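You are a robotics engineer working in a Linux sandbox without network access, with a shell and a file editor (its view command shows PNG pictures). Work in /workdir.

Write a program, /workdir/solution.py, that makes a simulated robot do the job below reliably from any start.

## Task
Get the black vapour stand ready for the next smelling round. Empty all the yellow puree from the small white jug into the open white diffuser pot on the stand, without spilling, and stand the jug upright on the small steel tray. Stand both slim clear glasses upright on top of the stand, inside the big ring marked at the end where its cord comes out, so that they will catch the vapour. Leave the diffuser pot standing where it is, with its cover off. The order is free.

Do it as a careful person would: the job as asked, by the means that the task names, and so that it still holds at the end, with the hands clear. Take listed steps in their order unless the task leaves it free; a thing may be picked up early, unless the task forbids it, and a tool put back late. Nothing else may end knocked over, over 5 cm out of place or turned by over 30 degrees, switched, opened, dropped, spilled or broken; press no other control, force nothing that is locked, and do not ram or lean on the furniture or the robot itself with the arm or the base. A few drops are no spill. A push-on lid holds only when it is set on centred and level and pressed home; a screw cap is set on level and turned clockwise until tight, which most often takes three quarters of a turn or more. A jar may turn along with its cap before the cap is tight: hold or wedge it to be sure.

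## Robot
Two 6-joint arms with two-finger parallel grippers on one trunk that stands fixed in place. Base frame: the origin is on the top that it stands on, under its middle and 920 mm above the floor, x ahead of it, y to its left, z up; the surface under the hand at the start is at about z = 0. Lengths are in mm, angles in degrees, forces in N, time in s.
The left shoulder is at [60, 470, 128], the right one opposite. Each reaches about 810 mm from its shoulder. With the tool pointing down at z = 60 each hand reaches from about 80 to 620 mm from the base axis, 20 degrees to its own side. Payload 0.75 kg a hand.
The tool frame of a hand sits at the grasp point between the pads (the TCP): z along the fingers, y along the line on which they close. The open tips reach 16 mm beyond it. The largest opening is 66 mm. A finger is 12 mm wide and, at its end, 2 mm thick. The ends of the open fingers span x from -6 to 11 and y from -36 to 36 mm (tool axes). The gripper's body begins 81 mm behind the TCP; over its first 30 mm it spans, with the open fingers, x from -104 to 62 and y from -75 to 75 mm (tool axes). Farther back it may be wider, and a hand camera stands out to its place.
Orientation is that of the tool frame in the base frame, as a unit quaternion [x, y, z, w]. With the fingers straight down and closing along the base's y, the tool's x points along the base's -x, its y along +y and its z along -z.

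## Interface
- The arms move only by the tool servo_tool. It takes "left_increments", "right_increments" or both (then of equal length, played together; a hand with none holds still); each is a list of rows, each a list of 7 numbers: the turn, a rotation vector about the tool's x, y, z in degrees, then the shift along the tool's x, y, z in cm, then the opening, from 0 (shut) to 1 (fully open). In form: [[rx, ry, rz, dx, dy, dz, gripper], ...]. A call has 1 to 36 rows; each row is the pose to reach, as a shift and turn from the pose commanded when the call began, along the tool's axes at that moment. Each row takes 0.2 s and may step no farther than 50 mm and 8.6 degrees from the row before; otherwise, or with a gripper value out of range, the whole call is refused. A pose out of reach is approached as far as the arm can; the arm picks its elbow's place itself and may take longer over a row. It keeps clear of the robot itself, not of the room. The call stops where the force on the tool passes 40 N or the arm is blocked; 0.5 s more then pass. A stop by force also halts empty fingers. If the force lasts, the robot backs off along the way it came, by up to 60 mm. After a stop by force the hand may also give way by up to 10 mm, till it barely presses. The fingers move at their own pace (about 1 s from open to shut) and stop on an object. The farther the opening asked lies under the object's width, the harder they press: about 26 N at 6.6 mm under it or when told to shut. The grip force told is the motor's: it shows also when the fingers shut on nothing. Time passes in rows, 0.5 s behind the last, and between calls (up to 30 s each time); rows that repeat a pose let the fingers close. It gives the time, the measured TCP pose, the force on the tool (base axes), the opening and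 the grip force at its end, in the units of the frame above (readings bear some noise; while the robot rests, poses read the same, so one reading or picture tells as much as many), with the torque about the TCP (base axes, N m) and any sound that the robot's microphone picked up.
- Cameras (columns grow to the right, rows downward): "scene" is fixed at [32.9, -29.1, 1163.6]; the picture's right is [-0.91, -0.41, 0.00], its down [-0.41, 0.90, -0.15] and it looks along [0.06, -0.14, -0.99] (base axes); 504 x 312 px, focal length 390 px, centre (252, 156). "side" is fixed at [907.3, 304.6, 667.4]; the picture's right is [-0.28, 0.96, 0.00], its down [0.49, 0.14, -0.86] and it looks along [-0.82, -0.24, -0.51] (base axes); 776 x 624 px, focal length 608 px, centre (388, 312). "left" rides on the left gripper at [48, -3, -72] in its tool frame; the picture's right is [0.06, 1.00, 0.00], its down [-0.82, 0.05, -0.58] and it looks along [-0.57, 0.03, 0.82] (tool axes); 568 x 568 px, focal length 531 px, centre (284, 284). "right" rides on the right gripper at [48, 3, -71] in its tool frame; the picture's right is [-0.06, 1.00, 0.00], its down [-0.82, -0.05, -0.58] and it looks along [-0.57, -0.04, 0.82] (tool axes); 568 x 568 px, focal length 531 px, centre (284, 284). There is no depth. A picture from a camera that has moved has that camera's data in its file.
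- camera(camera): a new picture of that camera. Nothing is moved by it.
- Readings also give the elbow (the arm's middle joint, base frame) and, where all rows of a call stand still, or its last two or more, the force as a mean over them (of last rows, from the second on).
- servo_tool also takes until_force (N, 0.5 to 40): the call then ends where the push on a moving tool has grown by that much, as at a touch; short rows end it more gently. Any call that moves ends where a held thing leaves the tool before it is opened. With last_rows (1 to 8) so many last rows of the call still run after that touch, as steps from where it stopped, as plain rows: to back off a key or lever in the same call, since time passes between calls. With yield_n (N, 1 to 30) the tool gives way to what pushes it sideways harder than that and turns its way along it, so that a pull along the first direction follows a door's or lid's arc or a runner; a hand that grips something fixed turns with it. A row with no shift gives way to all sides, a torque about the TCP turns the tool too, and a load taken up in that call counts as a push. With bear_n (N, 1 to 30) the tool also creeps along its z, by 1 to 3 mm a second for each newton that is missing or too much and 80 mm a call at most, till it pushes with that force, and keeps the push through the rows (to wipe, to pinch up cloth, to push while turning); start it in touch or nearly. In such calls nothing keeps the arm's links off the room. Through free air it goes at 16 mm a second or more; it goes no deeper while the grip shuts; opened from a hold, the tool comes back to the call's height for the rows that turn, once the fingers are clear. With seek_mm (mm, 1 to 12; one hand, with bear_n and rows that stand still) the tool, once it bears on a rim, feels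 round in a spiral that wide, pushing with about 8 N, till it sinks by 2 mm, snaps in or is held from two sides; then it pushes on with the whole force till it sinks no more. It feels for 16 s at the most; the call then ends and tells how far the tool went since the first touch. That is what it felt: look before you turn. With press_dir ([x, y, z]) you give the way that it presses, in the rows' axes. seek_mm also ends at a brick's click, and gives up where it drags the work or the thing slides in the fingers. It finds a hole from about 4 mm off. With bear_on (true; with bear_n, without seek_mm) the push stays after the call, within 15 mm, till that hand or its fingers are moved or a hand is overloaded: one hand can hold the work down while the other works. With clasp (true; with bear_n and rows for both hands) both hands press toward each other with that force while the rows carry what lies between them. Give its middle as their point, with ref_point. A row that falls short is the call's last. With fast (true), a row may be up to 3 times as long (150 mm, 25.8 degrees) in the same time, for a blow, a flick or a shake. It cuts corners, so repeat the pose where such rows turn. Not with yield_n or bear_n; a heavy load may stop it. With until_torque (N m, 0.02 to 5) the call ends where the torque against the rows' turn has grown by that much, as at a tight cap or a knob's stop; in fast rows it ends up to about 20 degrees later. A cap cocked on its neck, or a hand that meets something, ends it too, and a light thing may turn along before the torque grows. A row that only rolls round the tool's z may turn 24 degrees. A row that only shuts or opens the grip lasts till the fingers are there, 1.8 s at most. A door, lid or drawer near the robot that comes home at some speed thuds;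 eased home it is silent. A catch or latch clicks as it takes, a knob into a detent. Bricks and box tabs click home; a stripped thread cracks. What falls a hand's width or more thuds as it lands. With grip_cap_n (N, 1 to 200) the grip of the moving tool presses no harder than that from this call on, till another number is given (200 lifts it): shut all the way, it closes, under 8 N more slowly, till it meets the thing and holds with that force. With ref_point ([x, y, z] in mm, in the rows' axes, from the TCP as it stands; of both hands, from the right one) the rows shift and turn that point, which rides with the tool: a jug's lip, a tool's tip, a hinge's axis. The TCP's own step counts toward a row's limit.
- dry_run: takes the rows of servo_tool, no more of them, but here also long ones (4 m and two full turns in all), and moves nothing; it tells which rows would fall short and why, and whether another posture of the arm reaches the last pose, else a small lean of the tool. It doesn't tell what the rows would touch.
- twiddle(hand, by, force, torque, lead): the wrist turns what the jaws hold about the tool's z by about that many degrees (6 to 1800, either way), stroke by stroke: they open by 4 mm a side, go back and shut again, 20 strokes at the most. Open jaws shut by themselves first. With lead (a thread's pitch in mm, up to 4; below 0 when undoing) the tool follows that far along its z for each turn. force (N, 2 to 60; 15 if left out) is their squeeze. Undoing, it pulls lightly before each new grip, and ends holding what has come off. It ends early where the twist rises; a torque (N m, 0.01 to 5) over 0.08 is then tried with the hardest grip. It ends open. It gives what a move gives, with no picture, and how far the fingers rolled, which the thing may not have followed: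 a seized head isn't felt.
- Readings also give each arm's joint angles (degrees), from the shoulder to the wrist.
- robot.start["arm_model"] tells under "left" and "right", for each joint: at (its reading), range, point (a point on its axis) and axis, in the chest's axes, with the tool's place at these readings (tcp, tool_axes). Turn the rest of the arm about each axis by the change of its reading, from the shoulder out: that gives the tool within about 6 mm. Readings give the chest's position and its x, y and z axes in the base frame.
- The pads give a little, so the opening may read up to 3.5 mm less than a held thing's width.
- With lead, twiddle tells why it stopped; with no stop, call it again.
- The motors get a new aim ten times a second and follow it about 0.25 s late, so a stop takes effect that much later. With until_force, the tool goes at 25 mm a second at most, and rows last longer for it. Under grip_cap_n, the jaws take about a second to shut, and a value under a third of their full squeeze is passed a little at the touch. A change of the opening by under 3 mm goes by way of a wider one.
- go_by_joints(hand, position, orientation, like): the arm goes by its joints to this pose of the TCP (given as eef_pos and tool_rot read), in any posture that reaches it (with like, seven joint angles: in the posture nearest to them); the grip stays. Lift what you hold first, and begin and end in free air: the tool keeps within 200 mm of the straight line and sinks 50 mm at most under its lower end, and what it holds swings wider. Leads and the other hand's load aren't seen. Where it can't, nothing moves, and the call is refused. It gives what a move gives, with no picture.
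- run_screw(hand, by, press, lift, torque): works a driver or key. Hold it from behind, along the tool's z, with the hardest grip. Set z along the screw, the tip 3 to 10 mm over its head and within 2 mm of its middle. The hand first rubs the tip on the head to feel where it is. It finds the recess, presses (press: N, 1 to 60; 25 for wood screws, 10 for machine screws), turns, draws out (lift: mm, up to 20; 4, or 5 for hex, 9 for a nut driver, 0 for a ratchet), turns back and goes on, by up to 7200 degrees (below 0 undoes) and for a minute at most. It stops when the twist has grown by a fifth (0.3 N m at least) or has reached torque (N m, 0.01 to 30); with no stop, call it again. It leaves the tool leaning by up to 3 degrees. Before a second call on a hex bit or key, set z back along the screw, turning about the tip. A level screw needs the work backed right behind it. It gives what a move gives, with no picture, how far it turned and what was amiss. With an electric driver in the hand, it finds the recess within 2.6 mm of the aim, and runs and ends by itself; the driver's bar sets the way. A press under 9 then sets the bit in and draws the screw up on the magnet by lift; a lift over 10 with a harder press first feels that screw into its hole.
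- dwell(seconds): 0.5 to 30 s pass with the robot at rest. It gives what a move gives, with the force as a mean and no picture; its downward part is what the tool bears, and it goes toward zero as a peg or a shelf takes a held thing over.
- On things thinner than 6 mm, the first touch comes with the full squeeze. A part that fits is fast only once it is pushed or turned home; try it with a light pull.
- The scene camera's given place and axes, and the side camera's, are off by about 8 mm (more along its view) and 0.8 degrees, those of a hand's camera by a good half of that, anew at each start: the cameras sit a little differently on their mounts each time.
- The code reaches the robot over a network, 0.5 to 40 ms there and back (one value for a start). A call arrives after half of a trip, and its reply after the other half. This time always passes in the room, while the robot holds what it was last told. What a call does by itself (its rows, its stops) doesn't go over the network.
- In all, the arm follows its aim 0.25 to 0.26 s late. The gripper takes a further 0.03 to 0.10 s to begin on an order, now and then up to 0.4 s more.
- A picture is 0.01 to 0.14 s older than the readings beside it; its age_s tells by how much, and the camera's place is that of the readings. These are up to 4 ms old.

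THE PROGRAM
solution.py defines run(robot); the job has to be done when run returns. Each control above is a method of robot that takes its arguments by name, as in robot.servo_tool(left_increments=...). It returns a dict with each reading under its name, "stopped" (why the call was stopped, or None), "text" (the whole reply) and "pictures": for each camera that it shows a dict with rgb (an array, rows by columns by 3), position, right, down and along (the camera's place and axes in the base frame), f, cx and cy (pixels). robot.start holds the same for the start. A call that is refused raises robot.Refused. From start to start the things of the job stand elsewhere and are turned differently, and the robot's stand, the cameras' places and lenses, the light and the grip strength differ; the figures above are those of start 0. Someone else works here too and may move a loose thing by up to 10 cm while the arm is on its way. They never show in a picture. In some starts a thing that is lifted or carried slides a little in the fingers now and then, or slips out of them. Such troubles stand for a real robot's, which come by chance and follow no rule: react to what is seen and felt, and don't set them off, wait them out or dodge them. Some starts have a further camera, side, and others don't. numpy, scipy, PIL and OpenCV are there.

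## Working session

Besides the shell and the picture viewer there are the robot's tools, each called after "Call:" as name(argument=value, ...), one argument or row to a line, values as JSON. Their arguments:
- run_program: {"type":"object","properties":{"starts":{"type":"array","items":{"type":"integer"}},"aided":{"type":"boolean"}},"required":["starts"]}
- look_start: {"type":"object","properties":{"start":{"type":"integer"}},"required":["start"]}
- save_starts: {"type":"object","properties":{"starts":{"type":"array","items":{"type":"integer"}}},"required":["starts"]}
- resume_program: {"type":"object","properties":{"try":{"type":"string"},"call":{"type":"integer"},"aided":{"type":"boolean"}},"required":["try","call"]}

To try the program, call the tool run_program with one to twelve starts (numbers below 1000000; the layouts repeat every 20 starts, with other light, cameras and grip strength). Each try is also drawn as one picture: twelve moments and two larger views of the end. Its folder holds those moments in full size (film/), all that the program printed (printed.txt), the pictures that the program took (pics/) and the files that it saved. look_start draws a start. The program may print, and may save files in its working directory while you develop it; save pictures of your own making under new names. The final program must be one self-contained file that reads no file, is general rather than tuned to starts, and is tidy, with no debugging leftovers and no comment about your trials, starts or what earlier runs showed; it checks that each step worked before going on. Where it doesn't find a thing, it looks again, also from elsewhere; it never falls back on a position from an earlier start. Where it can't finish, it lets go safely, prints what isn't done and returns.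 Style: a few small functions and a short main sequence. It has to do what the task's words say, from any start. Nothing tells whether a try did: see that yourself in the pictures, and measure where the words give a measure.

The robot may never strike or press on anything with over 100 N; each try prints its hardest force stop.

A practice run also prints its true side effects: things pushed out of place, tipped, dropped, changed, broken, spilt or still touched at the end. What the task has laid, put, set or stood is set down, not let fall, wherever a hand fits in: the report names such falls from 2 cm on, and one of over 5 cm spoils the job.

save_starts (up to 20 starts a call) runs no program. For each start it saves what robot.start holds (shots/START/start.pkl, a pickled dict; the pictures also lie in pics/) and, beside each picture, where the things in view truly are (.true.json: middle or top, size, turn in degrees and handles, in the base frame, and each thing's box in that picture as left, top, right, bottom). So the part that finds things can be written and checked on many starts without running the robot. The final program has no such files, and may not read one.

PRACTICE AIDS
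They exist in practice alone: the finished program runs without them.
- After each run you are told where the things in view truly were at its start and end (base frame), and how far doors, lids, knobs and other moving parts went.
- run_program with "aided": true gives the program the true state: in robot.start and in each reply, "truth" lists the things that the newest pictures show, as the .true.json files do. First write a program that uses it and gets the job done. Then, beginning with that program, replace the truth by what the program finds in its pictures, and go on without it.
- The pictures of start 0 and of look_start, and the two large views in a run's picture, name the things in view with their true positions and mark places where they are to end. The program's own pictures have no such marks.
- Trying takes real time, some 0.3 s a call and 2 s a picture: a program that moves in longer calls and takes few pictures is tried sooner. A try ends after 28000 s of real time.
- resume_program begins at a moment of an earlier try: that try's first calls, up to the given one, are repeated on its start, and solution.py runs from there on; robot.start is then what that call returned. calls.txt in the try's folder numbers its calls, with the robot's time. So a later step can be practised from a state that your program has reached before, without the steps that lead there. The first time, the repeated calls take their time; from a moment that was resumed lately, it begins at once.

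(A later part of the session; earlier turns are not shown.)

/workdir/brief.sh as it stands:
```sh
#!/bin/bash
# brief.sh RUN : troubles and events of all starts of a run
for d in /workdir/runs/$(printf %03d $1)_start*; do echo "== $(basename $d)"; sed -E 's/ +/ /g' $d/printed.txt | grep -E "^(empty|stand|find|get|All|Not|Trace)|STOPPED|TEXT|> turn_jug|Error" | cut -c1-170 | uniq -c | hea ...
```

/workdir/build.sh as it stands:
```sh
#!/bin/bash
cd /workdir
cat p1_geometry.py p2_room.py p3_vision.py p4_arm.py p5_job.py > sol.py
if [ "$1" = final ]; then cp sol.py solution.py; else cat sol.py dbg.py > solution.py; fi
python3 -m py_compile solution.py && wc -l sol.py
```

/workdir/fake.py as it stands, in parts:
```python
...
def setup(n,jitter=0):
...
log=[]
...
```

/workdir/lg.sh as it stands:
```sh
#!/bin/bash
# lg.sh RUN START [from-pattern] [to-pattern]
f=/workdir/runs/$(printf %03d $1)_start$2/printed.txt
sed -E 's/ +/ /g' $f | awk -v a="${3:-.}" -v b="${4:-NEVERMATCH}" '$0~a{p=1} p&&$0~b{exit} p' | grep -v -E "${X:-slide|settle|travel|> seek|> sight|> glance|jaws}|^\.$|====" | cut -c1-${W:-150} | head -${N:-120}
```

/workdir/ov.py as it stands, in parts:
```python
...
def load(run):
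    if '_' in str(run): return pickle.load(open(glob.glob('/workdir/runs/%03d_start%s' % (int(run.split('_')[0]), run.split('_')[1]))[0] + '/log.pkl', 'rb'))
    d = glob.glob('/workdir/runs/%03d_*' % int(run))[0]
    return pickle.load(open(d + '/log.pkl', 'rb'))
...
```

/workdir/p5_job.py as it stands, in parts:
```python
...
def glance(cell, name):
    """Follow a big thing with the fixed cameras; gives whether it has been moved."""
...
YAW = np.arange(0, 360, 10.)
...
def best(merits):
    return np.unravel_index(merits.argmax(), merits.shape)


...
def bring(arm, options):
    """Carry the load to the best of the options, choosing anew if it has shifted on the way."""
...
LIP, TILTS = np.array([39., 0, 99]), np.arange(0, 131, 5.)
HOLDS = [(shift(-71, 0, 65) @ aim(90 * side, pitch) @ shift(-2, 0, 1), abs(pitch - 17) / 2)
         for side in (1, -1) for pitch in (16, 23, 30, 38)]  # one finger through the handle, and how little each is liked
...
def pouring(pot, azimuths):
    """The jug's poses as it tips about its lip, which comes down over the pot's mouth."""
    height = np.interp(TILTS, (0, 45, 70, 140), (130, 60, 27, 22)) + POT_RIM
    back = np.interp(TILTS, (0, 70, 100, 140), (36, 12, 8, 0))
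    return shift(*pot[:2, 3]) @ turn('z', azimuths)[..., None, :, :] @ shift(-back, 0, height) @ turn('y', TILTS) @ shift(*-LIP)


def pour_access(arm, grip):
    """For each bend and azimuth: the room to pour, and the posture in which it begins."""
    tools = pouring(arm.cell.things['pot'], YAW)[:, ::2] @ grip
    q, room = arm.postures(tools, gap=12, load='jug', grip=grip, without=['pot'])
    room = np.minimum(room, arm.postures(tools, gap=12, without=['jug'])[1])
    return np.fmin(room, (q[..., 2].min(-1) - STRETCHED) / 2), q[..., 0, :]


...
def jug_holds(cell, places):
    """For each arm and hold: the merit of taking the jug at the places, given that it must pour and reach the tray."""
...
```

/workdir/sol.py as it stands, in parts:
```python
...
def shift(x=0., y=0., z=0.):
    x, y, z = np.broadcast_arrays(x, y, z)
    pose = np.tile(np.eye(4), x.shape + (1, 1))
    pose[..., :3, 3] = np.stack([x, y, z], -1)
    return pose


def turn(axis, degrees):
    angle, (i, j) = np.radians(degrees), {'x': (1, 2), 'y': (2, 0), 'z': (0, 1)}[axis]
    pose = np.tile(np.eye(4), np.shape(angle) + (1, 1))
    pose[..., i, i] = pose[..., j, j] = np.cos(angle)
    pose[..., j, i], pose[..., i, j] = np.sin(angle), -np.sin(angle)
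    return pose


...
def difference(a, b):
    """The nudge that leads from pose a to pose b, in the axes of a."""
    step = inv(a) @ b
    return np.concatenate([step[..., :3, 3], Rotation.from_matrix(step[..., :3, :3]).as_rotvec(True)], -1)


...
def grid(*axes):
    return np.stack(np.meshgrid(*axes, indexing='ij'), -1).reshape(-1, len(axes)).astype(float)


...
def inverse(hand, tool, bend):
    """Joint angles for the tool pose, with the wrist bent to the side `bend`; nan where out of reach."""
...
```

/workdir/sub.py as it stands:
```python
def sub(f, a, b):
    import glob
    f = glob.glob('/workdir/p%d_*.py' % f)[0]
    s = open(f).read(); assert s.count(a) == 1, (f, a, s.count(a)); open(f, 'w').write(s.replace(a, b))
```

Call:
run_program(
  starts=[8,9,11,12,13,14],
  aided=true,
)

```text
start 8: the program ran to its end; ended at 344 s after 284 calls; force stops 0; side effects: none; picture: runs/015_start8/film.png
truly, at the start (base frame, mm): milk jug middle [86.0, -180.0, 50.0], turned -135.0 degrees; mist diffuser middle [263.0, 169.0, 114.0], turned -152.0 degrees; catch tray top [259.0, -122.0, 4.0], turned -112.0 degrees; aroma glass middle [69.0, 106.0, 49.0], turned -176.0 degrees; second vapour ring top [296.0, 123.0, 75.0], turned -90.0 degrees; aroma glass middle [-3.0, 246.0, 49.0], turned 146.0 degrees; black photo camera middle [275.0, -468.0, 56.0], turned -165.0 degrees; diffuser cover middle [480.0, 430.0, 52.0], turned -90.0 degrees; black vapour stand middle [296.0, 230.0, 43.0], turned -90.0 degrees; water test tube middle [591.0, 459.0, 54.0], turned -92.0 degrees; pear juice test tube middle [592.0, 487.0, 54.0], turned -92.0 degrees; water test tube middle [590.0, 432.0, 54.0], turned -92.0 degrees; water test tube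 middle [606.0, -451.0, 54.0], turned -91.0 degrees; water test tube middle [607.0, -424.0, 54.0], turned -91.0 degrees; pencil middle [280.0, 725.0, 4.0], turned -2.0 degrees; black vapour stand cord middle [456.0, -386.0, -48.0]
truly, at the end (base frame, mm): milk jug middle [248.0, -112.0, 54.0], turned 144.0 degrees; mist diffuser middle [263.0, 169.0, 114.0], turned -152.0 degrees; aroma glass middle [337.0, 100.0, 124.0], turned -107.0 degrees; second vapour ring top [296.0, 123.0, 75.0], turned -90.0 degrees; aroma glass middle [263.0, 85.0, 124.0], turned 156.0 degrees; black photo camera middle [275.0, -468.0, 56.0], turned -165.0 degrees; diffuser cover middle [480.0, 430.0, 52.0], turned -90.0 degrees; black vapour stand middle [296.0, 230.0, 43.0], turned -90.0 degrees; water test tube middle [591.0, 459.0, 54.0], turned -92.0 degrees; water test tube middle [590.0, 432.0, 54.0], turned -92.0 degrees; water test tube middle [606.0, -451.0, 54.0], turned -91.0 degrees; pear juice test tube middle [592.0, 487.0, 54.0], turned -92.0 degrees; water test tube middle [607.0, -424.0, 54.0], turned -91.0 degrees; black vapour stand cord middle [456.0, -386.0, -48.0]; pear juice test tube middle [607.0, -396.0, 54.0], turned -91.0 degrees; pencil middle [280.0, 725.0, 4.0], turned -2.0 degrees
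truly, parts that move: second mist switch turns from 0 (shut) to 50 (open) degrees: -0 at the start, -0 to -0 on the way, -0 at the end; first mist switch turns from 0 (shut) to 50 (open) degrees: -0 at the start, -0 to -0 on the way, -0 at the end
                                                                                                 
                                                                                                                                                                                                       
                                                                                                                                                                                                       
                                                                                                                                                                                                       
                                                                                                                                                                                                       
                                                                                                                                                                                                       
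                                                                                                                                                                                                       
                                                                                                                                                                                                       
                                                                                                                                                                                                       
                                                                                                                                                                                                       
                                                                                                                                                                                                       
                                                                                                                                                                                                       
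                                                                                                                                                                                                       
.

start 9: the program ran to its end; ended at 346 s after 281 calls; force stops 0; side effects: none; picture: runs/015_start9/film.png
truly, at the start (base frame, mm): milk jug middle [151.0, -268.0, 50.0], turned -88.0 degrees; mist diffuser middle [288.0, 58.0, 114.0], turned -42.0 degrees; catch tray top [272.0, -256.0, 4.0], turned 93.0 degrees; aroma glass middle [98.0, 60.0, 49.0], turned -79.0 degrees; second vapour ring top [296.0, 23.0, 75.0], turned -90.0 degrees; aroma glass middle [136.0, 218.0, 49.0], turned 111.0 degrees; black photo camera middle [275.0, -568.0, 56.0], turned -165.0 degrees; diffuser cover middle [480.0, 330.0, 52.0], turned -90.0 degrees; pencil middle [280.0, 625.0, 4.0], turned -2.0 degrees; grinder catch tray middle [272.0, -256.0, 7.0], turned 93.0 degrees; black tasting cup middle [585.0, 506.0, 50.0], turned -90.0 degrees; black vapour stand cord middle [456.0, -486.0, -48.0]; pear juice test tube middle [592.0, 387.0, 54.0], turned -92.0 degrees; pear juice test tube middle [607.0, -496.0, 54.0], turned -91.0 degrees; water test tube middle [607.0, -524.0, 54.0], turned -91.0 degrees; water test tube middle [591.0, 359.0, 54.0], turned -92.0 degrees
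truly, at the end (base frame, mm): milk jug middle [268.0, -237.0, 54.0], turned 102.0 degrees; mist diffuser middle [288.0, 58.0, 114.0], turned -42.0 degrees; catch tray top [272.0, -256.0, 4.0], turned 93.0 degrees; aroma glass middle [262.0, -13.0, 124.0], turned -89.0 degrees; second vapour ring top [296.0, 23.0, 75.0], turned -90.0 degrees; aroma glass middle [363.0, 36.0, 124.0], turned 101.0 degrees; black photo camera middle [275.0, -568.0, 56.0], turned -165.0 degrees; diffuser cover middle [480.0, 330.0, 52.0], turned -90.0 degrees; pencil middle [280.0, 625.0, 4.0], turned -2.0 degrees; grinder catch tray middle [272.0, -256.0, 7.0], turned 93.0 degrees; black tasting cup middle [585.0, 506.0, 50.0], turned -90.0 degrees; black vapour stand cord middle [456.0, -486.0, -48.0]; pear juice test tube middle [592.0, 387.0, 54.0], turned -92.0 degrees; pear juice test tube middle [607.0, -496.0, 54.0], turned -91.0 degrees; water test tube middle [607.0, -524.0, 54.0], turned -91.0 degrees; water test tube middle [591.0, 359.0, 54.0], turned -92.0 degrees
truly, parts that move: second mist switch turns from 0 (shut) to 50 (open) degrees: -0 at the start, -0 to -0 on the way, -0 at the end; first mist switch turns from 0 (shut) to 50 (open) degrees: -0 at the start, -0 to -0 on the way, -0 at the end
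                                                                                                 
                                                                                                                                                                                                       
                                                                                                                                                                                                       
                                                                                                                                                                                                       
                                                                                                                                                                                                       
                                                                                                                                                                                                       
                                                                                                                                                                                                       
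                                                                                                                                                                                                       
                                                                                                                                                                                                       
                                                                                                                                                                                                       
                                                                                                                                                                                                       
                                                                                                                                                                                                       
                                                                                                                                                                                                       
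.

start 11: the program ran to its end; ended at 338 s after 281 calls; force stops 0; side effects: none; picture: runs/015_start11/film.png
truly, at the start (base frame, mm): milk jug middle [38.0, -167.0, 50.0], turned -64.0 degrees; mist diffuser middle [289.0, 99.0, 114.0], turned -2.0 degrees; catch tray top [230.0, -220.0, 4.0], turned -122.0 degrees; aroma glass middle [49.0, 88.0, 49.0], turned 7.0 degrees; second vapour ring top [296.0, 23.0, 75.0], turned -90.0 degrees; aroma glass middle [142.0, 173.0, 49.0], turned 143.0 degrees; black photo camera middle [275.0, -568.0, 56.0], turned -165.0 degrees; diffuser cover middle [480.0, 330.0, 52.0], turned -90.0 degrees; pencil middle [280.0, 625.0, 4.0], turned -2.0 degrees; first mist switch middle [187.0, 230.0, 30.0], turned to -0.0 degrees (shut 0.0, open 50.0); black tasting cup middle [585.0, 506.0, 50.0], turned -90.0 degrees; pear juice test tube middle [592.0, 387.0, 54.0], turned -92.0 degrees; black vapour stand cord middle [456.0, -486.0, -48.0]; pear juice test tube middle [607.0, -496.0, 54.0], turned -91.0 degrees; water test tube middle [591.0, 359.0, 54.0], turned -92.0 degrees; grinder catch tray middle [230.0, -220.0, 7.0], turned -122.0 degrees
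truly, at the end (base frame, mm): milk jug middle [227.0, -233.0, 54.0], turned -101.0 degrees; mist diffuser middle [289.0, 99.0, 114.0], turned -2.0 degrees; catch tray top [230.0, -220.0, 4.0], turned -122.0 degrees; aroma glass middle [243.0, 36.0, 124.0], turned -24.0 degrees; second vapour ring top [296.0, 23.0, 75.0], turned -90.0 degrees; aroma glass middle [320.0, 29.0, 124.0], turned 105.0 degrees; black photo camera middle [275.0, -568.0, 56.0], turned -165.0 degrees; diffuser cover middle [480.0, 330.0, 52.0], turned -90.0 degrees; pencil middle [280.0, 625.0, 4.0], turned -2.0 degrees; black vapour stand cord middle [456.0, -486.0, -48.0]; pear juice test tube middle [607.0, -496.0, 54.0], turned -91.0 degrees; black tasting cup middle [585.0, 506.0, 50.0], turned -90.0 degrees; first mist switch middle [187.0, 230.0, 30.0], turned to -0.0 degrees (shut 0.0, open 50.0); water test tube middle [607.0, -524.0, 54.0], turned -91.0 degrees; pear juice test tube middle [592.0, 387.0, 54.0], turned -92.0 degrees; water test tube middle [606.0, -551.0, 54.0], turned -91.0 degrees
truly, parts that move: first mist switch turns from 0 (shut) to 50 (open) degrees: -0 at the start, -0 to -0 on the way, -0 at the end; second mist switch turns from 0 (shut) to 50 (open) degrees: -0 at the start, -0 to -0 on the way, -0 at the end
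                                                                                                 
                                                                                                                                                                                                       
                                                                                                                                                                                                       
                                                                                                                                                                                                       
                                                                                                                                                                                                       
                                                                                                                                                                                                       
                                                                                                                                                                                                       
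                                                                                                                                                                                                       
                                                                                                                                                                                                       
                                                                                                                                                                                                       
                                                                                                                                                                                                       
                                                                                                                                                                                                       
                                                                                                                                                                                                       
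.

start 12: the program ran to its end; ended at 371 s after 319 calls; force stops 0; side effects: none; picture: runs/015_start12/film.png
truly, at the start (base frame, mm): milk jug middle [99.0, -167.0, 50.0], turned 73.0 degrees; mist diffuser middle [244.0, 140.0, 114.0], turned -37.0 degrees; catch tray top [253.0, -181.0, 4.0], turned 176.0 degrees; aroma glass middle [67.0, 86.0, 49.0], turned -72.0 degrees; second vapour ring top [296.0, 123.0, 75.0], turned -90.0 degrees; aroma glass middle [137.0, 297.0, 49.0], turned 103.0 degrees; black photo camera middle [275.0, -468.0, 56.0], turned -165.0 degrees; diffuser cover middle [480.0, 430.0, 52.0], turned -90.0 degrees; first mist switch middle [187.0, 330.0, 30.0], turned to -0.0 degrees (shut 0.0, open 50.0); black vapour stand middle [296.0, 230.0, 43.0], turned -90.0 degrees; water test tube middle [591.0, 459.0, 54.0], turned -92.0 degrees; pear juice test tube middle [592.0, 487.0, 54.0], turned -92.0 degrees; water test tube middle [590.0, 432.0, 54.0], turned -92.0 degrees; water test tube middle [606.0, -451.0, 54.0], turned -91.0 degrees; pencil middle [280.0, 725.0, 4.0], turned -2.0 degrees; water test tube middle [607.0, -424.0, 54.0], turned -91.0 degrees
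truly, at the end (base frame, mm): milk jug middle [250.0, -194.0, 54.0], turned -93.0 degrees; mist diffuser middle [244.0, 140.0, 114.0], turned -37.0 degrees; catch tray top [254.0, -180.0, 4.0], turned 176.0 degrees; aroma glass middle [295.0, 71.0, 124.0], turned -41.0 degrees; second vapour ring top [296.0, 123.0, 75.0], turned -90.0 degrees; aroma glass middle [327.0, 159.0, 124.0], turned 153.0 degrees; black photo camera middle [275.0, -468.0, 56.0], turned -165.0 degrees; diffuser cover middle [480.0, 430.0, 52.0], turned -90.0 degrees; first mist switch middle [187.0, 330.0, 30.0], turned to -0.0 degrees (shut 0.0, open 50.0); black vapour stand middle [296.0, 230.0, 43.0], turned -90.0 degrees; water test tube middle [591.0, 459.0, 54.0], turned -92.0 degrees; water test tube middle [590.0, 432.0, 54.0], turned -92.0 degrees; water test tube middle [606.0, -451.0, 54.0], turned -91.0 degrees; water test tube middle [607.0, -424.0, 54.0], turned -91.0 degrees; black vapour stand cord middle [456.0, -386.0, -48.0]; pear juice test tube middle [607.0, -396.0, 54.0], turned -91.0 degrees
truly, parts that move: first mist switch turns from 0 (shut) to 50 (open) degrees: -0 at the start, -0 to -0 on the way, -0 at the end; second mist switch turns from 0 (shut) to 50 (open) degrees: -0 at the start, -0 to -0 on the way, -0 at the end
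                                                                                                 
                                                                                                                                                                                                       
                                                                                                                                                                                                       
                                                                                                                                                                                                       
                                                                                                                                                                                                       
                                                                                                                                                                                                       
                                                                                                                                                                                                       
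                                                                                                                                                                                                       
                                                                                                                                                                                                       
                                                                                                                                                                                                       
                                                                                                                                                                                                       
                                                                                                                                                                                                       
                                                                                                                                                                                                       
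.

start 13: the program ran to its end; ended at 341 s after 283 calls; force stops 0; side effects: none; picture: runs/015_start13/film.png
truly, at the start (base frame, mm): milk jug middle [9.0, -302.0, 50.0], turned 8.0 degrees; mist diffuser middle [254.0, -132.0, 114.0], turned -141.0 degrees; catch tray top [266.0, -516.0, 4.0], turned -178.0 degrees; aroma glass middle [-2.0, -165.0, 49.0], turned 156.0 degrees; second vapour ring top [296.0, -177.0, 75.0], turned -90.0 degrees; aroma glass middle [75.0, -66.0, 49.0], turned 165.0 degrees; pencil middle [280.0, 425.0, 4.0], turned -2.0 degrees; judge 3 score sheet middle [321.0, 575.0, 3.0]; judge 3 clipboard middle [330.0, 575.0, 7.0], turned -89.0 degrees; judge 3 clipboard clip middle [450.0, 577.0, 8.0], turned to 1.2 degrees (shut 0.0, open 34.0); water test tube middle [590.0, 503.0, 54.0], turned -88.0 degrees; water test tube middle [589.0, 531.0, 54.0], turned -88.0 degrees; pear juice test tube middle [588.0, 558.0, 54.0], turned -88.0 degrees; second mist switch middle [187.0, -170.0, 30.0], turned to -0.0 degrees (shut 0.0, open 50.0); lime syrup test tube middle [613.0, 504.0, 54.0], turned -88.0 degrees; lime syrup test tube middle [612.0, 531.0, 54.0], turned -88.0 degrees
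truly, at the end (base frame, mm): milk jug middle [285.0, -512.0, 54.0], turned 11.0 degrees; mist diffuser middle [254.0, -132.0, 114.0], turned -141.0 degrees; aroma glass middle [338.0, -150.0, 124.0], turned 67.0 degrees; aroma glass middle [266.0, -214.0, 124.0], turned 95.0 degrees; grinder catch tray middle [266.0, -516.0, 7.0], turned -178.0 degrees; pencil middle [280.0, 425.0, 4.0], turned -2.0 degrees; judge 3 score sheet middle [321.0, 575.0, 3.0]; judge 3 clipboard middle [330.0, 575.0, 7.0], turned -89.0 degrees; judge 3 clipboard clip middle [450.0, 577.0, 8.0], turned to 1.2 degrees (shut 0.0, open 34.0); water test tube middle [590.0, 503.0, 54.0], turned -88.0 degrees; water test tube middle [589.0, 531.0, 54.0], turned -88.0 degrees; pear juice test tube middle [588.0, 558.0, 54.0], turned -88.0 degrees; lime syrup test tube middle [613.0, 504.0, 54.0], turned -88.0 degrees; lime syrup test tube middle [612.0, 531.0, 54.0], turned -88.0 degrees; cherry juice test tube middle [611.0, 559.0, 54.0], turned -88.0 degrees; black photo camera middle [275.0, -768.0, 56.0], turned -165.0 degrees
truly, parts that move: judge 3 clipboard clip turns from 0 (shut) to 34 (open) degrees: 1.2 at the start, 1.2 to 1.2 on the way, 1.2 at the end; second mist switch turns from 0 (shut) to 50 (open) degrees: -0 at the start, -0 to -0 on the way, -0 at the end; first mist switch turns from 0 (shut) to 50 (open) degrees: -0 at the start, -0 to -0 on the way, -0 at the end
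                                                                                                 
                                                                                                                                                                                                       
                                                                                                                                                                                                       
                                                                                                                                                                                                       
                                                                                                                                                                                                       
                                                                                                                                                                                                       
                                                                                                                                                                                                       
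                                                                                                                                                                                                       
                                                                                                                                                                                                       
                                                                                                                                                                                                       
                                                                                                                                                                                                       
                                                                                                                                                                                                       
                                                                                                                                                                                                       
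.

start 14: the program ran to its end; ended at 325 s after 271 calls; force stops 0; side effects: none; picture: runs/015_start14/film.png
truly, at the start (base frame, mm): milk jug middle [23.0, -179.0, 50.0], turned -102.0 degrees; mist diffuser middle [285.0, -9.0, 114.0], turned -130.0 degrees; catch tray top [247.0, -232.0, 4.0], turned -176.0 degrees; aroma glass middle [15.0, 102.0, 49.0], turned 82.0 degrees; second vapour ring top [296.0, 23.0, 75.0], turned -90.0 degrees; aroma glass middle [55.0, 165.0, 49.0], turned 162.0 degrees; black photo camera middle [275.0, -568.0, 56.0], turned -165.0 degrees; diffuser cover middle [480.0, 330.0, 52.0], turned -90.0 degrees; pencil middle [280.0, 625.0, 4.0], turned -2.0 degrees; black tasting cup middle [585.0, 506.0, 50.0], turned -90.0 degrees; grinder catch tray middle [247.0, -232.0, 7.0], turned -176.0 degrees; black vapour stand cord middle [456.0, -486.0, -48.0]; pear juice test tube middle [592.0, 387.0, 54.0], turned -92.0 degrees; pear juice test tube middle [607.0, -496.0, 54.0], turned -91.0 degrees; water test tube middle [591.0, 359.0, 54.0], turned -92.0 degrees; water test tube middle [607.0, -524.0, 54.0], turned -91.0 degrees
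truly, at the end (base frame, mm): milk jug middle [229.0, -233.0, 54.0], turned -164.0 degrees; mist diffuser middle [285.0, -9.0, 114.0], turned -130.0 degrees; catch tray top [247.0, -232.0, 4.0], turned -176.0 degrees; aroma glass middle [296.0, 72.0, 124.0], turned 130.0 degrees; second vapour ring top [296.0, 23.0, 75.0], turned -90.0 degrees; aroma glass middle [234.0, 57.0, 124.0], turned -108.0 degrees; black photo camera middle [275.0, -568.0, 56.0], turned -165.0 degrees; diffuser cover middle [480.0, 330.0, 52.0], turned -90.0 degrees; pencil middle [280.0, 625.0, 4.0], turned -2.0 degrees; black tasting cup middle [585.0, 506.0, 50.0], turned -90.0 degrees; grinder catch tray middle [247.0, -232.0, 7.0], turned -176.0 degrees; black vapour stand cord middle [456.0, -486.0, -48.0]; pear juice test tube middle [592.0, 387.0, 54.0], turned -92.0 degrees; water test tube middle [591.0, 359.0, 54.0], turned -92.0 degrees; pear juice test tube middle [607.0, -496.0, 54.0], turned -91.0 degrees; water test tube middle [607.0, -524.0, 54.0], turned -91.0 degrees
truly, parts that move: second mist switch turns from 0 (shut) to 50 (open) degrees: -0 at the start, -0 to -0 on the way, -0 at the end; first mist switch turns from 0 (shut) to 50 (open) degrees: -0 at the start, -0 to -0 on the way, -0 at the end
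                                                                                                 
                                                                                                                                                                                                       
                                                                                                                                                                                                       
                                                                                                                                                                                                       
                                                                                                                                                                                                       
                                                                                                                                                                                                       
                                                                                                                                                                                                       
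                                                                                                                                                                                                       
                                                                                                                                                                                                       
                                                                                                                                                                                                       
                                                                                                                                                                                                       
                                                                                                                                                                                                       
                                                                                                                                                                                                       
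.
```

```bash
cd /workdir && ./brief.sh 15
```

```text
== 015_start11
      1 All done.
== 015_start12
      2 empty the jug and stand it on the tray: the jug cannot be brought to its place
      1 All done.
== 015_start13
      1  112 212 #86 > turn_jug 
      1 All done.
== 015_start14
      1 All done.
== 015_start8
      1  117 225 #89 > turn_jug 
      1  211 435 #168 TEXT go_by_joints was refused: it found no way there; nothing moved [82.96658078328247, -15.94653789192474, 0.0, 136.3131967593604, 61.2201870499769, -31.01
      1 All done.
== 015_start9
      1  105 217 #76 > turn_jug 
      1  159 315 #117 TEXT go_by_joints was refused: it found no way there; nothing moved [96.06229841667096, 13.548171105371258, 0.0, 91.96391059369932, 47.85735283482073, -27.3
      1 All done.
```

```bash
cd /workdir && for s in 8 9; do grep -B2 -A2 "refused" runs/015_start$s/printed.txt | sed -E 's/ +/ /g; s/([0-9]\.[0-9])[0-9]+/\1/g' | cut -c1-260; done; N=60 X="slide|settle|> seek|> sight|> glance|jaws|search|refine|TRUTH aroma" ./lg.sh 15 12 "> take_jug" "find first"
```

```text
 207 429 #166 search [scene@45 side@46] tray arr665 -> [[0.4 (264.0 -119.0 0.0 y68 t0.0)] [0.3 (273.2 -96.0 0.0 y69 t0.0)] [0.2 (254.6 -152.2 0.0 y73 t0.0)]]
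 207 429 #166 > put right arr36
 211 435 #168 TEXT go_by_joints was refused: it found no way there; nothing moved [82.9, -15.9, 0.0, 136.3, 61.2, -31.0, -51.4] [array([ 69.6, -10.3, 107.6, 58. , 22.3, -59.4]), array([ -1.1, -18.2, 90.9, 3. , 110.5, -3.5])]
 217 445 #169 go_along travel right 4 [ 81.3 -15.9 135.8 63.7 -29.5 -52.3] at [209.6 -76.9 220.2]
 217 446 #170 TRUTH milk jug (249.0, -113.0, 200.0) 143.0 5
 152 303 #112 feel grip [-69.4 -0.3 64.6] thing (143.1 -253.4 150.7 y-59 t2.2)
 152 303 #112 > pour right
 159 315 #117 TEXT go_by_joints was refused: it found no way there; nothing moved [96.0, 13.5, 0.0, 91.9, 47.8, -27.3, -61.0] [array([ 80.1, -1.6, 93. , -20. , 16.9, 15.5]), array([ -0.8, -19.1, 91.6, 2.8, 107. , -0.2])]
 171 335 #121 go_along travel right 7 [ 91.2 25.3 78.1 99.3 -39.7 -93.7] at [169.9 150.7 234. ]
 171 335 #122 TRUTH milk jug (213.0, 116.0, 220.0) 141.0 2
 95 195 #71 > take_jug 
 95 196 #71 > grasp right jug (94.3 -185.6 0.0 y-107 t0.0) (-71.0 -1.9 66.2 y90 t120.0) [ 44.8 12.2 99.1 51.1 101.7 -123.1]
 100 201 #74 go_along travel right 2 [ 44.8 12.2 99.1 51.1 101.7 -123.1] at [ 178.5 -138.3 198.7]
 110 220 #84 > lift right
 114 229 #87 TRUTH milk jug (99.0, -160.0, 194.0) 71.0 6
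 114 232 #89 feel grip [-69.8 -0.5 64. ] thing (99.4 -178.4 143.6 y-110 t7.2)
 114 232 #89 > pour right
 114 232 #89 ! pour the jug cannot be brought to its place
empty the jug and stand it on the tray: the jug cannot be brought to its place
 114 232 #89 > put right arr385 arr385
 117 238 #90 go_along travel right 2 [ 53.6 11. 99.3 58.8 103.8 -114.2] at [ 113.9 -117.5 221.5]
 117 239 #91 TRUTH milk jug (100.0, -165.0, 207.0) 75.0 0
 117 242 #93 TRUTH milk jug (100.0, -165.0, 208.0) 75.0 0
 117 243 #93 feel grip [-67.4 2.5 64.1] thing (96.6 -180.8 155.5 y-104 t1.8)
 117 243 #93 > set_down right (95.2 -182.7 -1.4 y-107 t0.0)
 128 263 #101 > let_go right
 136 274 #107 TRUTH milk jug (101.0, -169.0, 50.0) 72.0 0
 136 276 #108 > find jug
 139 281 #110 go_along travel right 2 [ 84.8 -18.1 105.4 -6.3 79.1 -154.7] at [ 109.9 -160.4 244.2]
 139 282 #111 is_full True
 139 282 #111 > take_jug 
 139 283 #111 > grasp right jug (96.0 -184.4 0.0 y-108 t0.0) (-71.0 -1.9 66.2 y90 t120.0) [ 44.2 11.8 99.6 51.4 101.1 -122.9]
 143 288 #113 go_along travel right 2 [ 44.2 11.8 99.6 51.4 101.1 -122.9] at [ 180. -139.8 195.5]
 152 306 #123 > lift right
 156 314 #126 TRUTH milk jug (100.0, -163.0, 194.0) 70.0 6
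 156 318 #128 feel grip [-69.4 0.3 62. ] thing (100.0 -180.2 144.4 y-110 t7.4)
 156 318 #128 > pour right
 156 318 #128 ! pour the jug cannot be brought to its place
empty the jug and stand it on the tray: the jug cannot be brought to its place
 156 318 #128 > put right arr397 arr397
 159 323 #129 go_along travel right 2 [ 52.6 9.9 101.3 59.1 102.4 -112.9] at [ 116.3 -121. 219.9]
 159 324 #130 TRUTH milk jug (101.0, -168.0, 207.0) 72.0 1
 159 327 #132 TRUTH milk jug (101.0, -169.0, 207.0) 72.0 1
 159 328 #132 feel grip [-67.7 1.6 64.1] thing (94.7 -184.9 155.6 y-107 t0.2)
 159 328 #132 > set_down right (95.9 -184.8 -1.4 y-108 t0.0)
 170 347 #140 > let_go right
 178 358 #146 TRUTH milk jug (103.0, -170.0, 50.0) 72.0 0
 178 360 #147 > find jug
 182 365 #149 go_along travel right 2 [ 87.2 -16.3 103.8 -12.6 84.4 -122.5] at [ 118.7 -168.8 244.4]
 182 366 #150 is_full True
 182 366 #150 > take_jug 
 182 367 #150 > grasp right jug (98.9 -186.5 0.0 y-109 t0.0) (-71.0 -1.9 66.2 y90 t120.0) [ 43.4 11.7 99.8 51.3 101.2 -123.1]
 186 372 #152 go_along travel right 2 [ 43.4 11.7 99.8 51.3 101.2 -123.1] at [ 183.4 -142.7 195.4]
 195 390 #162 > lift right
 199 398 #165 TRUTH milk jug (103.0, -164.0, 195.0) 69.0 6
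 199 402 #167 feel grip [-68.8 1.8 64.3] thing (103.1 -180.3 143.5 y-111 t7.6)
 199 402 #167 > pour right
 210 421 #175 go_along travel right 7 [ 68.5 9.6 97.6 -72.7 23.1 87. ] at [337.2 28.7 242.7]
 210 422 #176 TRUTH milk jug (300.0, 69.0, 228.0) -49.0 2
 210 426 #178 feel grip [-69.8 -0.6 63.4] thing (291.8 77.9 176.3 y131 t2.7)
 210 428 #179 TRUTH milk jug (300.0, 68.0, 227.0) -49.0 2
 220 445 #190 TRUTH milk jug (303.0, 69.0, 222.0) -51.0 42
 220 448 #192 feel grip [-69.8 -0.6 63.4] thing (319.8 49.3 172.5 y130 t44.3)
 222 453 #194 TRUTH milk jug (296.0, 77.0, 221.0) -51.0 57
 222 454 #195 TRUTH milk jug (297.0, 77.0, 221.0) -51.0 57
 222 456 #196 feel grip [-69.8 -0.6 63.4] thing (321.1 47.8 179.0 y130 t59.2)
 244 509 #206 TRUTH milk jug (303.0, 76.0, 234.0) -50.0 3
 244 512 #207 > put right arr36
 247 518 #209 go_along travel right 2 [ 87.6 -24.3 138.5 -72.2 75.4 118.6] at [ 253.3 -248.3 219.6]
 247 518 #210 TRUTH milk jug (251.0, -195.0, 205.0) -91.0 3
```

```bash
cd /workdir && cat > t26.py <<'EOF'
import sys; sys.argv = ['x']
from fake import *
import pickle
L = pickle.load(open('runs/015_start12/log.pkl', 'rb'))
r, c = setup(12)
held = [v for v in L['views'] if v['held']]
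c.things.update(held[0]['things']); arm = c.arms[0]
def show(grip):
    room, q = pour_access(arm, grip)
    print([(b, int(YAW[k]), round(room[b, k])) for b, k in zip(*np.where(room > -8))])
for g, d in HOLDS: print(np.round(difference(np.eye(4), g)), end=' '); show(g)
for v in held[0:10:3]: print(np.round(difference(HOLDS[6][0], v['held'][0][1]), 1), end=' '); show(v['held'][0][1])
for m, a, g, _ in jug_holds(c, c.things['jug'][None]): print(a.hand, m.max(), np.round(difference(np.eye(4), g)))
g = held[3]['held'][0][1]
room, q = pour_access(arm, g); b, k = best(room)
tools = pouring(c.things['pot'], YAW[k])[::2] @ g
Q = inverse('right', tools, (1, -1)[b]); print(Q); print(arm.room(Q, 12, 'jug', g, without=['pot'])); print(arm.room(Q, 12, without=['jug']))
EOF
OMP_NUM_THREADS=1 python3 t26.py
```

```text
[-71.   2.  67. -81.  81.  61.] [(np.int64(0), 10, 17), (np.int64(0), 20, 8), (np.int64(1), 320, 5)]
[-71.   2.  66. -86.  86.  57.] [(np.int64(0), 10, 13), (np.int64(0), 20, 2)]
[-71.   2.  66. -91.  91.  52.] [(np.int64(0), 0, 17), (np.int64(0), 10, 9), (np.int64(0), 340, 16), (np.int64(0), 350, 22)]
[-71.   2.  66. -96.  96.  47.] [(np.int64(0), 0, 13), (np.int64(0), 10, 0), (np.int64(0), 330, -3), (np.int64(0), 340, 11), (np.int64(0), 350, 18)]
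[-71.  -2.  67.  81.  81. -61.] [(np.int64(0), 120, -4), (np.int64(0), 130, 12), (np.int64(0), 140, 19), (np.int64(1), 180, 12), (np.int64(1), 190, -6)]
[-71.  -2.  66.  86.  86. -57.] [(np.int64(0), 130, 7), (np.int64(0), 140, 16)]
[-71.  -2.  66.  91.  91. -52.] [(np.int64(0), 130, -1), (np.int64(0), 140, 12), (np.int64(0), 150, 20), (np.int64(0), 160, 20), (np.int64(0), 170, 14)]
[-71.  -2.  66.  96.  96. -47.] [(np.int64(0), 140, 6), (np.int64(0), 150, 16), (np.int64(0), 160, 15), (np.int64(0), 170, 7)]
[ 1.  0. -0. -0.  0.  0.] [(np.int64(0), 130, 0), (np.int64(0), 140, 12), (np.int64(0), 150, 20), (np.int64(0), 160, 20), (np.int64(0), 170, 14)]
[ 3.  1. -0. -6. -7.  3.] [(np.int64(0), 130, 3)]
[ 1.  0.  0. -0.  0.  0.] [(np.int64(0), 130, 0), (np.int64(0), 140, 13), (np.int64(0), 150, 20), (np.int64(0), 160, 20), (np.int64(0), 170, 14)]
[ 5.  2.  0. -5. -7.  4.] [(np.int64(0), 130, 5)]
right -99.0 [-71.   2.  67. -81.  81.  61.]
right -99.0 [-71.   2.  66. -86.  86.  57.]
right -99.0 [-71.   2.  66. -91.  91.  52.]
right -99.0 [-71.   2.  66. -96.  96.  47.]
right 6.872687070068082 [-71.  -2.  67.  81.  81. -61.]
right 10.29906435993114 [-71.  -2.  66.  86.  86. -57.]
right 13.5 [-71.  -2.  66.  91.  91. -52.]
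right 2.2440864833042795 [-71.  -2.  66.  96.  96. -47.]
left -99.0 [-71.   2.  67. -81.  81.  61.]
left -99.0 [-71.   2.  66. -86.  86.  57.]
left -99.0 [-71.   2.  66. -91.  91.  52.]
left -99.0 [-71.   2.  66. -96.  96.  47.]
left -99.0 [-71.  -2.  67.  81.  81. -61.]
left -99.0 [-71.  -2.  66.  86.  86. -57.]
left -99.0 [-71.  -2.  66.  91.  91. -52.]
left -99.0 [-71.  -2.  66.  96.  96. -47.]
[[  68.   10.   97.  -70.   21.   83.]
 [  69.   10.   95.  -68.   27.   72.]
 [  71.   12.   93.  -69.   33.   63.]
 [  74.   14.   90.  -70.   39.   56.]
 [  76.   16.   86.  -72.   45.   48.]
 [  79.   19.   82.  -75.   51.   41.]
 [  81.   23.   78.  -78.   57.   34.]
 [  83.   27.   74.  -81.   62.   27.]
 [  86.   30.   68.  -83.   66.   17.]
 [  87.   35.   62.  -86.   70.    8.]
 [  89.   39.   55.  -90.   73.   -2.]
 [  91.   44.   49.  -93.   74.  -11.]
 [  92.   50.   43.  -97.   75.  -21.]
 [  93.   55.   36. -101.   75.  -30.]]
[107.  99.  93.  88.  84.  82.  82.  81.  93.  88.  72.  58.  45.  28.]
[125. 126. 119. 112. 103.  94.  86.  75.  74.  71.  68.  58.  45.  28.]
```

```bash
cd /workdir && python3 - <<'EOF'
from sub import sub
sub(5, "YAW = np.arange(0, 360, 10.)\n", "YAW, LEANS = np.arange(0, 360, 10.), np.array([0., -9, 9, -18, 18])  # a jug that has rolled in the fingers may have to lean\n")
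sub(5, '''    """Set the load down on one of the places. A jug that has rolled in the fingers may land leaning, and rights itself."""
    leans = np.array([0., -9, 9, -18, 18] if arm.held == 'jug' else [0.])
''', '''    """Set the load down on one of the places; a jug that lands leaning rights itself."""
    leans = LEANS if arm.held == 'jug' else LEANS[:1]
''')
sub(5, "def pouring(pot, azimuths):", "def pouring(pot, leans, azimuths):")
sub(5, '''    return shift(*pot[:2, 3]) @ turn('z', azimuths)[..., None, :, :] @ shift(-back, 0, height) @ turn('y', TILTS) @ shift(*-LIP)
''', '''    lips = shift(*pot[:2, 3]) @ turn('z', azimuths)[..., None, :, :] @ shift(-back, 0, height) @ turn('y', TILTS)
    return lips @ turn('x', leans)[..., None, :, :] @ shift(*-LIP)
''')
sub(5, '''def pour_access(arm, grip):
    """For each bend and azimuth: the room to pour, and the posture in which it begins."""
    tools = pouring(arm.cell.things['pot'], YAW)[:, ::2] @ grip
''', '''def pour_access(arm, grip, leans, azimuths):
    """For each bend and way of pouring: the room for it, and the posture in which it begins."""
    tools = pouring(arm.cell.things['pot'], leans, azimuths)[:, ::2] @ grip
''')
sub(5, "pour_access(arm, grip)[0].max(1)", "pour_access(arm, grip, 0., YAW)[0].max(1)")
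sub(5, '''    azimuth, done = YAW[bring(arm, lambda: pour_access(arm, arm.grip))], 0
    if glance(cell, 'pot'):
        azimuth = YAW[bring(arm, lambda: pour_access(arm, arm.grip))]
    jugs = pouring(cell.things['pot'], azimuth)
''', '''    ways = grid(LEANS, YAW)
    for _ in range(3):
        way = ways[bring(arm, lambda: (*pour_access(arm, arm.grip, *ways.T), np.abs(ways[:, 0]) * 1.5))]
        if not glance(cell, 'pot'):
            break
    jugs, done = pouring(cell.things['pot'], *way), 0
''')
EOF
./build.sh; OMP_NUM_THREADS=1 python3 fake.py '(0,7,12)' | cut -c1-150
```

```text
1286 sol.py
0 | r jug p90 c71 | r jug p23 c23 put r234 t0 | r fir p90 c20 put r50 t0 | l sec p75 c44 put r72 t0 calls 94 5s
7 | l jug p90 c35 | l jug p30 c22 put r300 t0 | l fir p90 c44 put r50 t0 | l sec p90 c24 put r30 t0 calls 99 6s
12 | r jug p30 c33 put r315 t0 | l fir p90 c23 put r50 t0 | l sec p90 c21 put r50 t0 calls 75 4s
```

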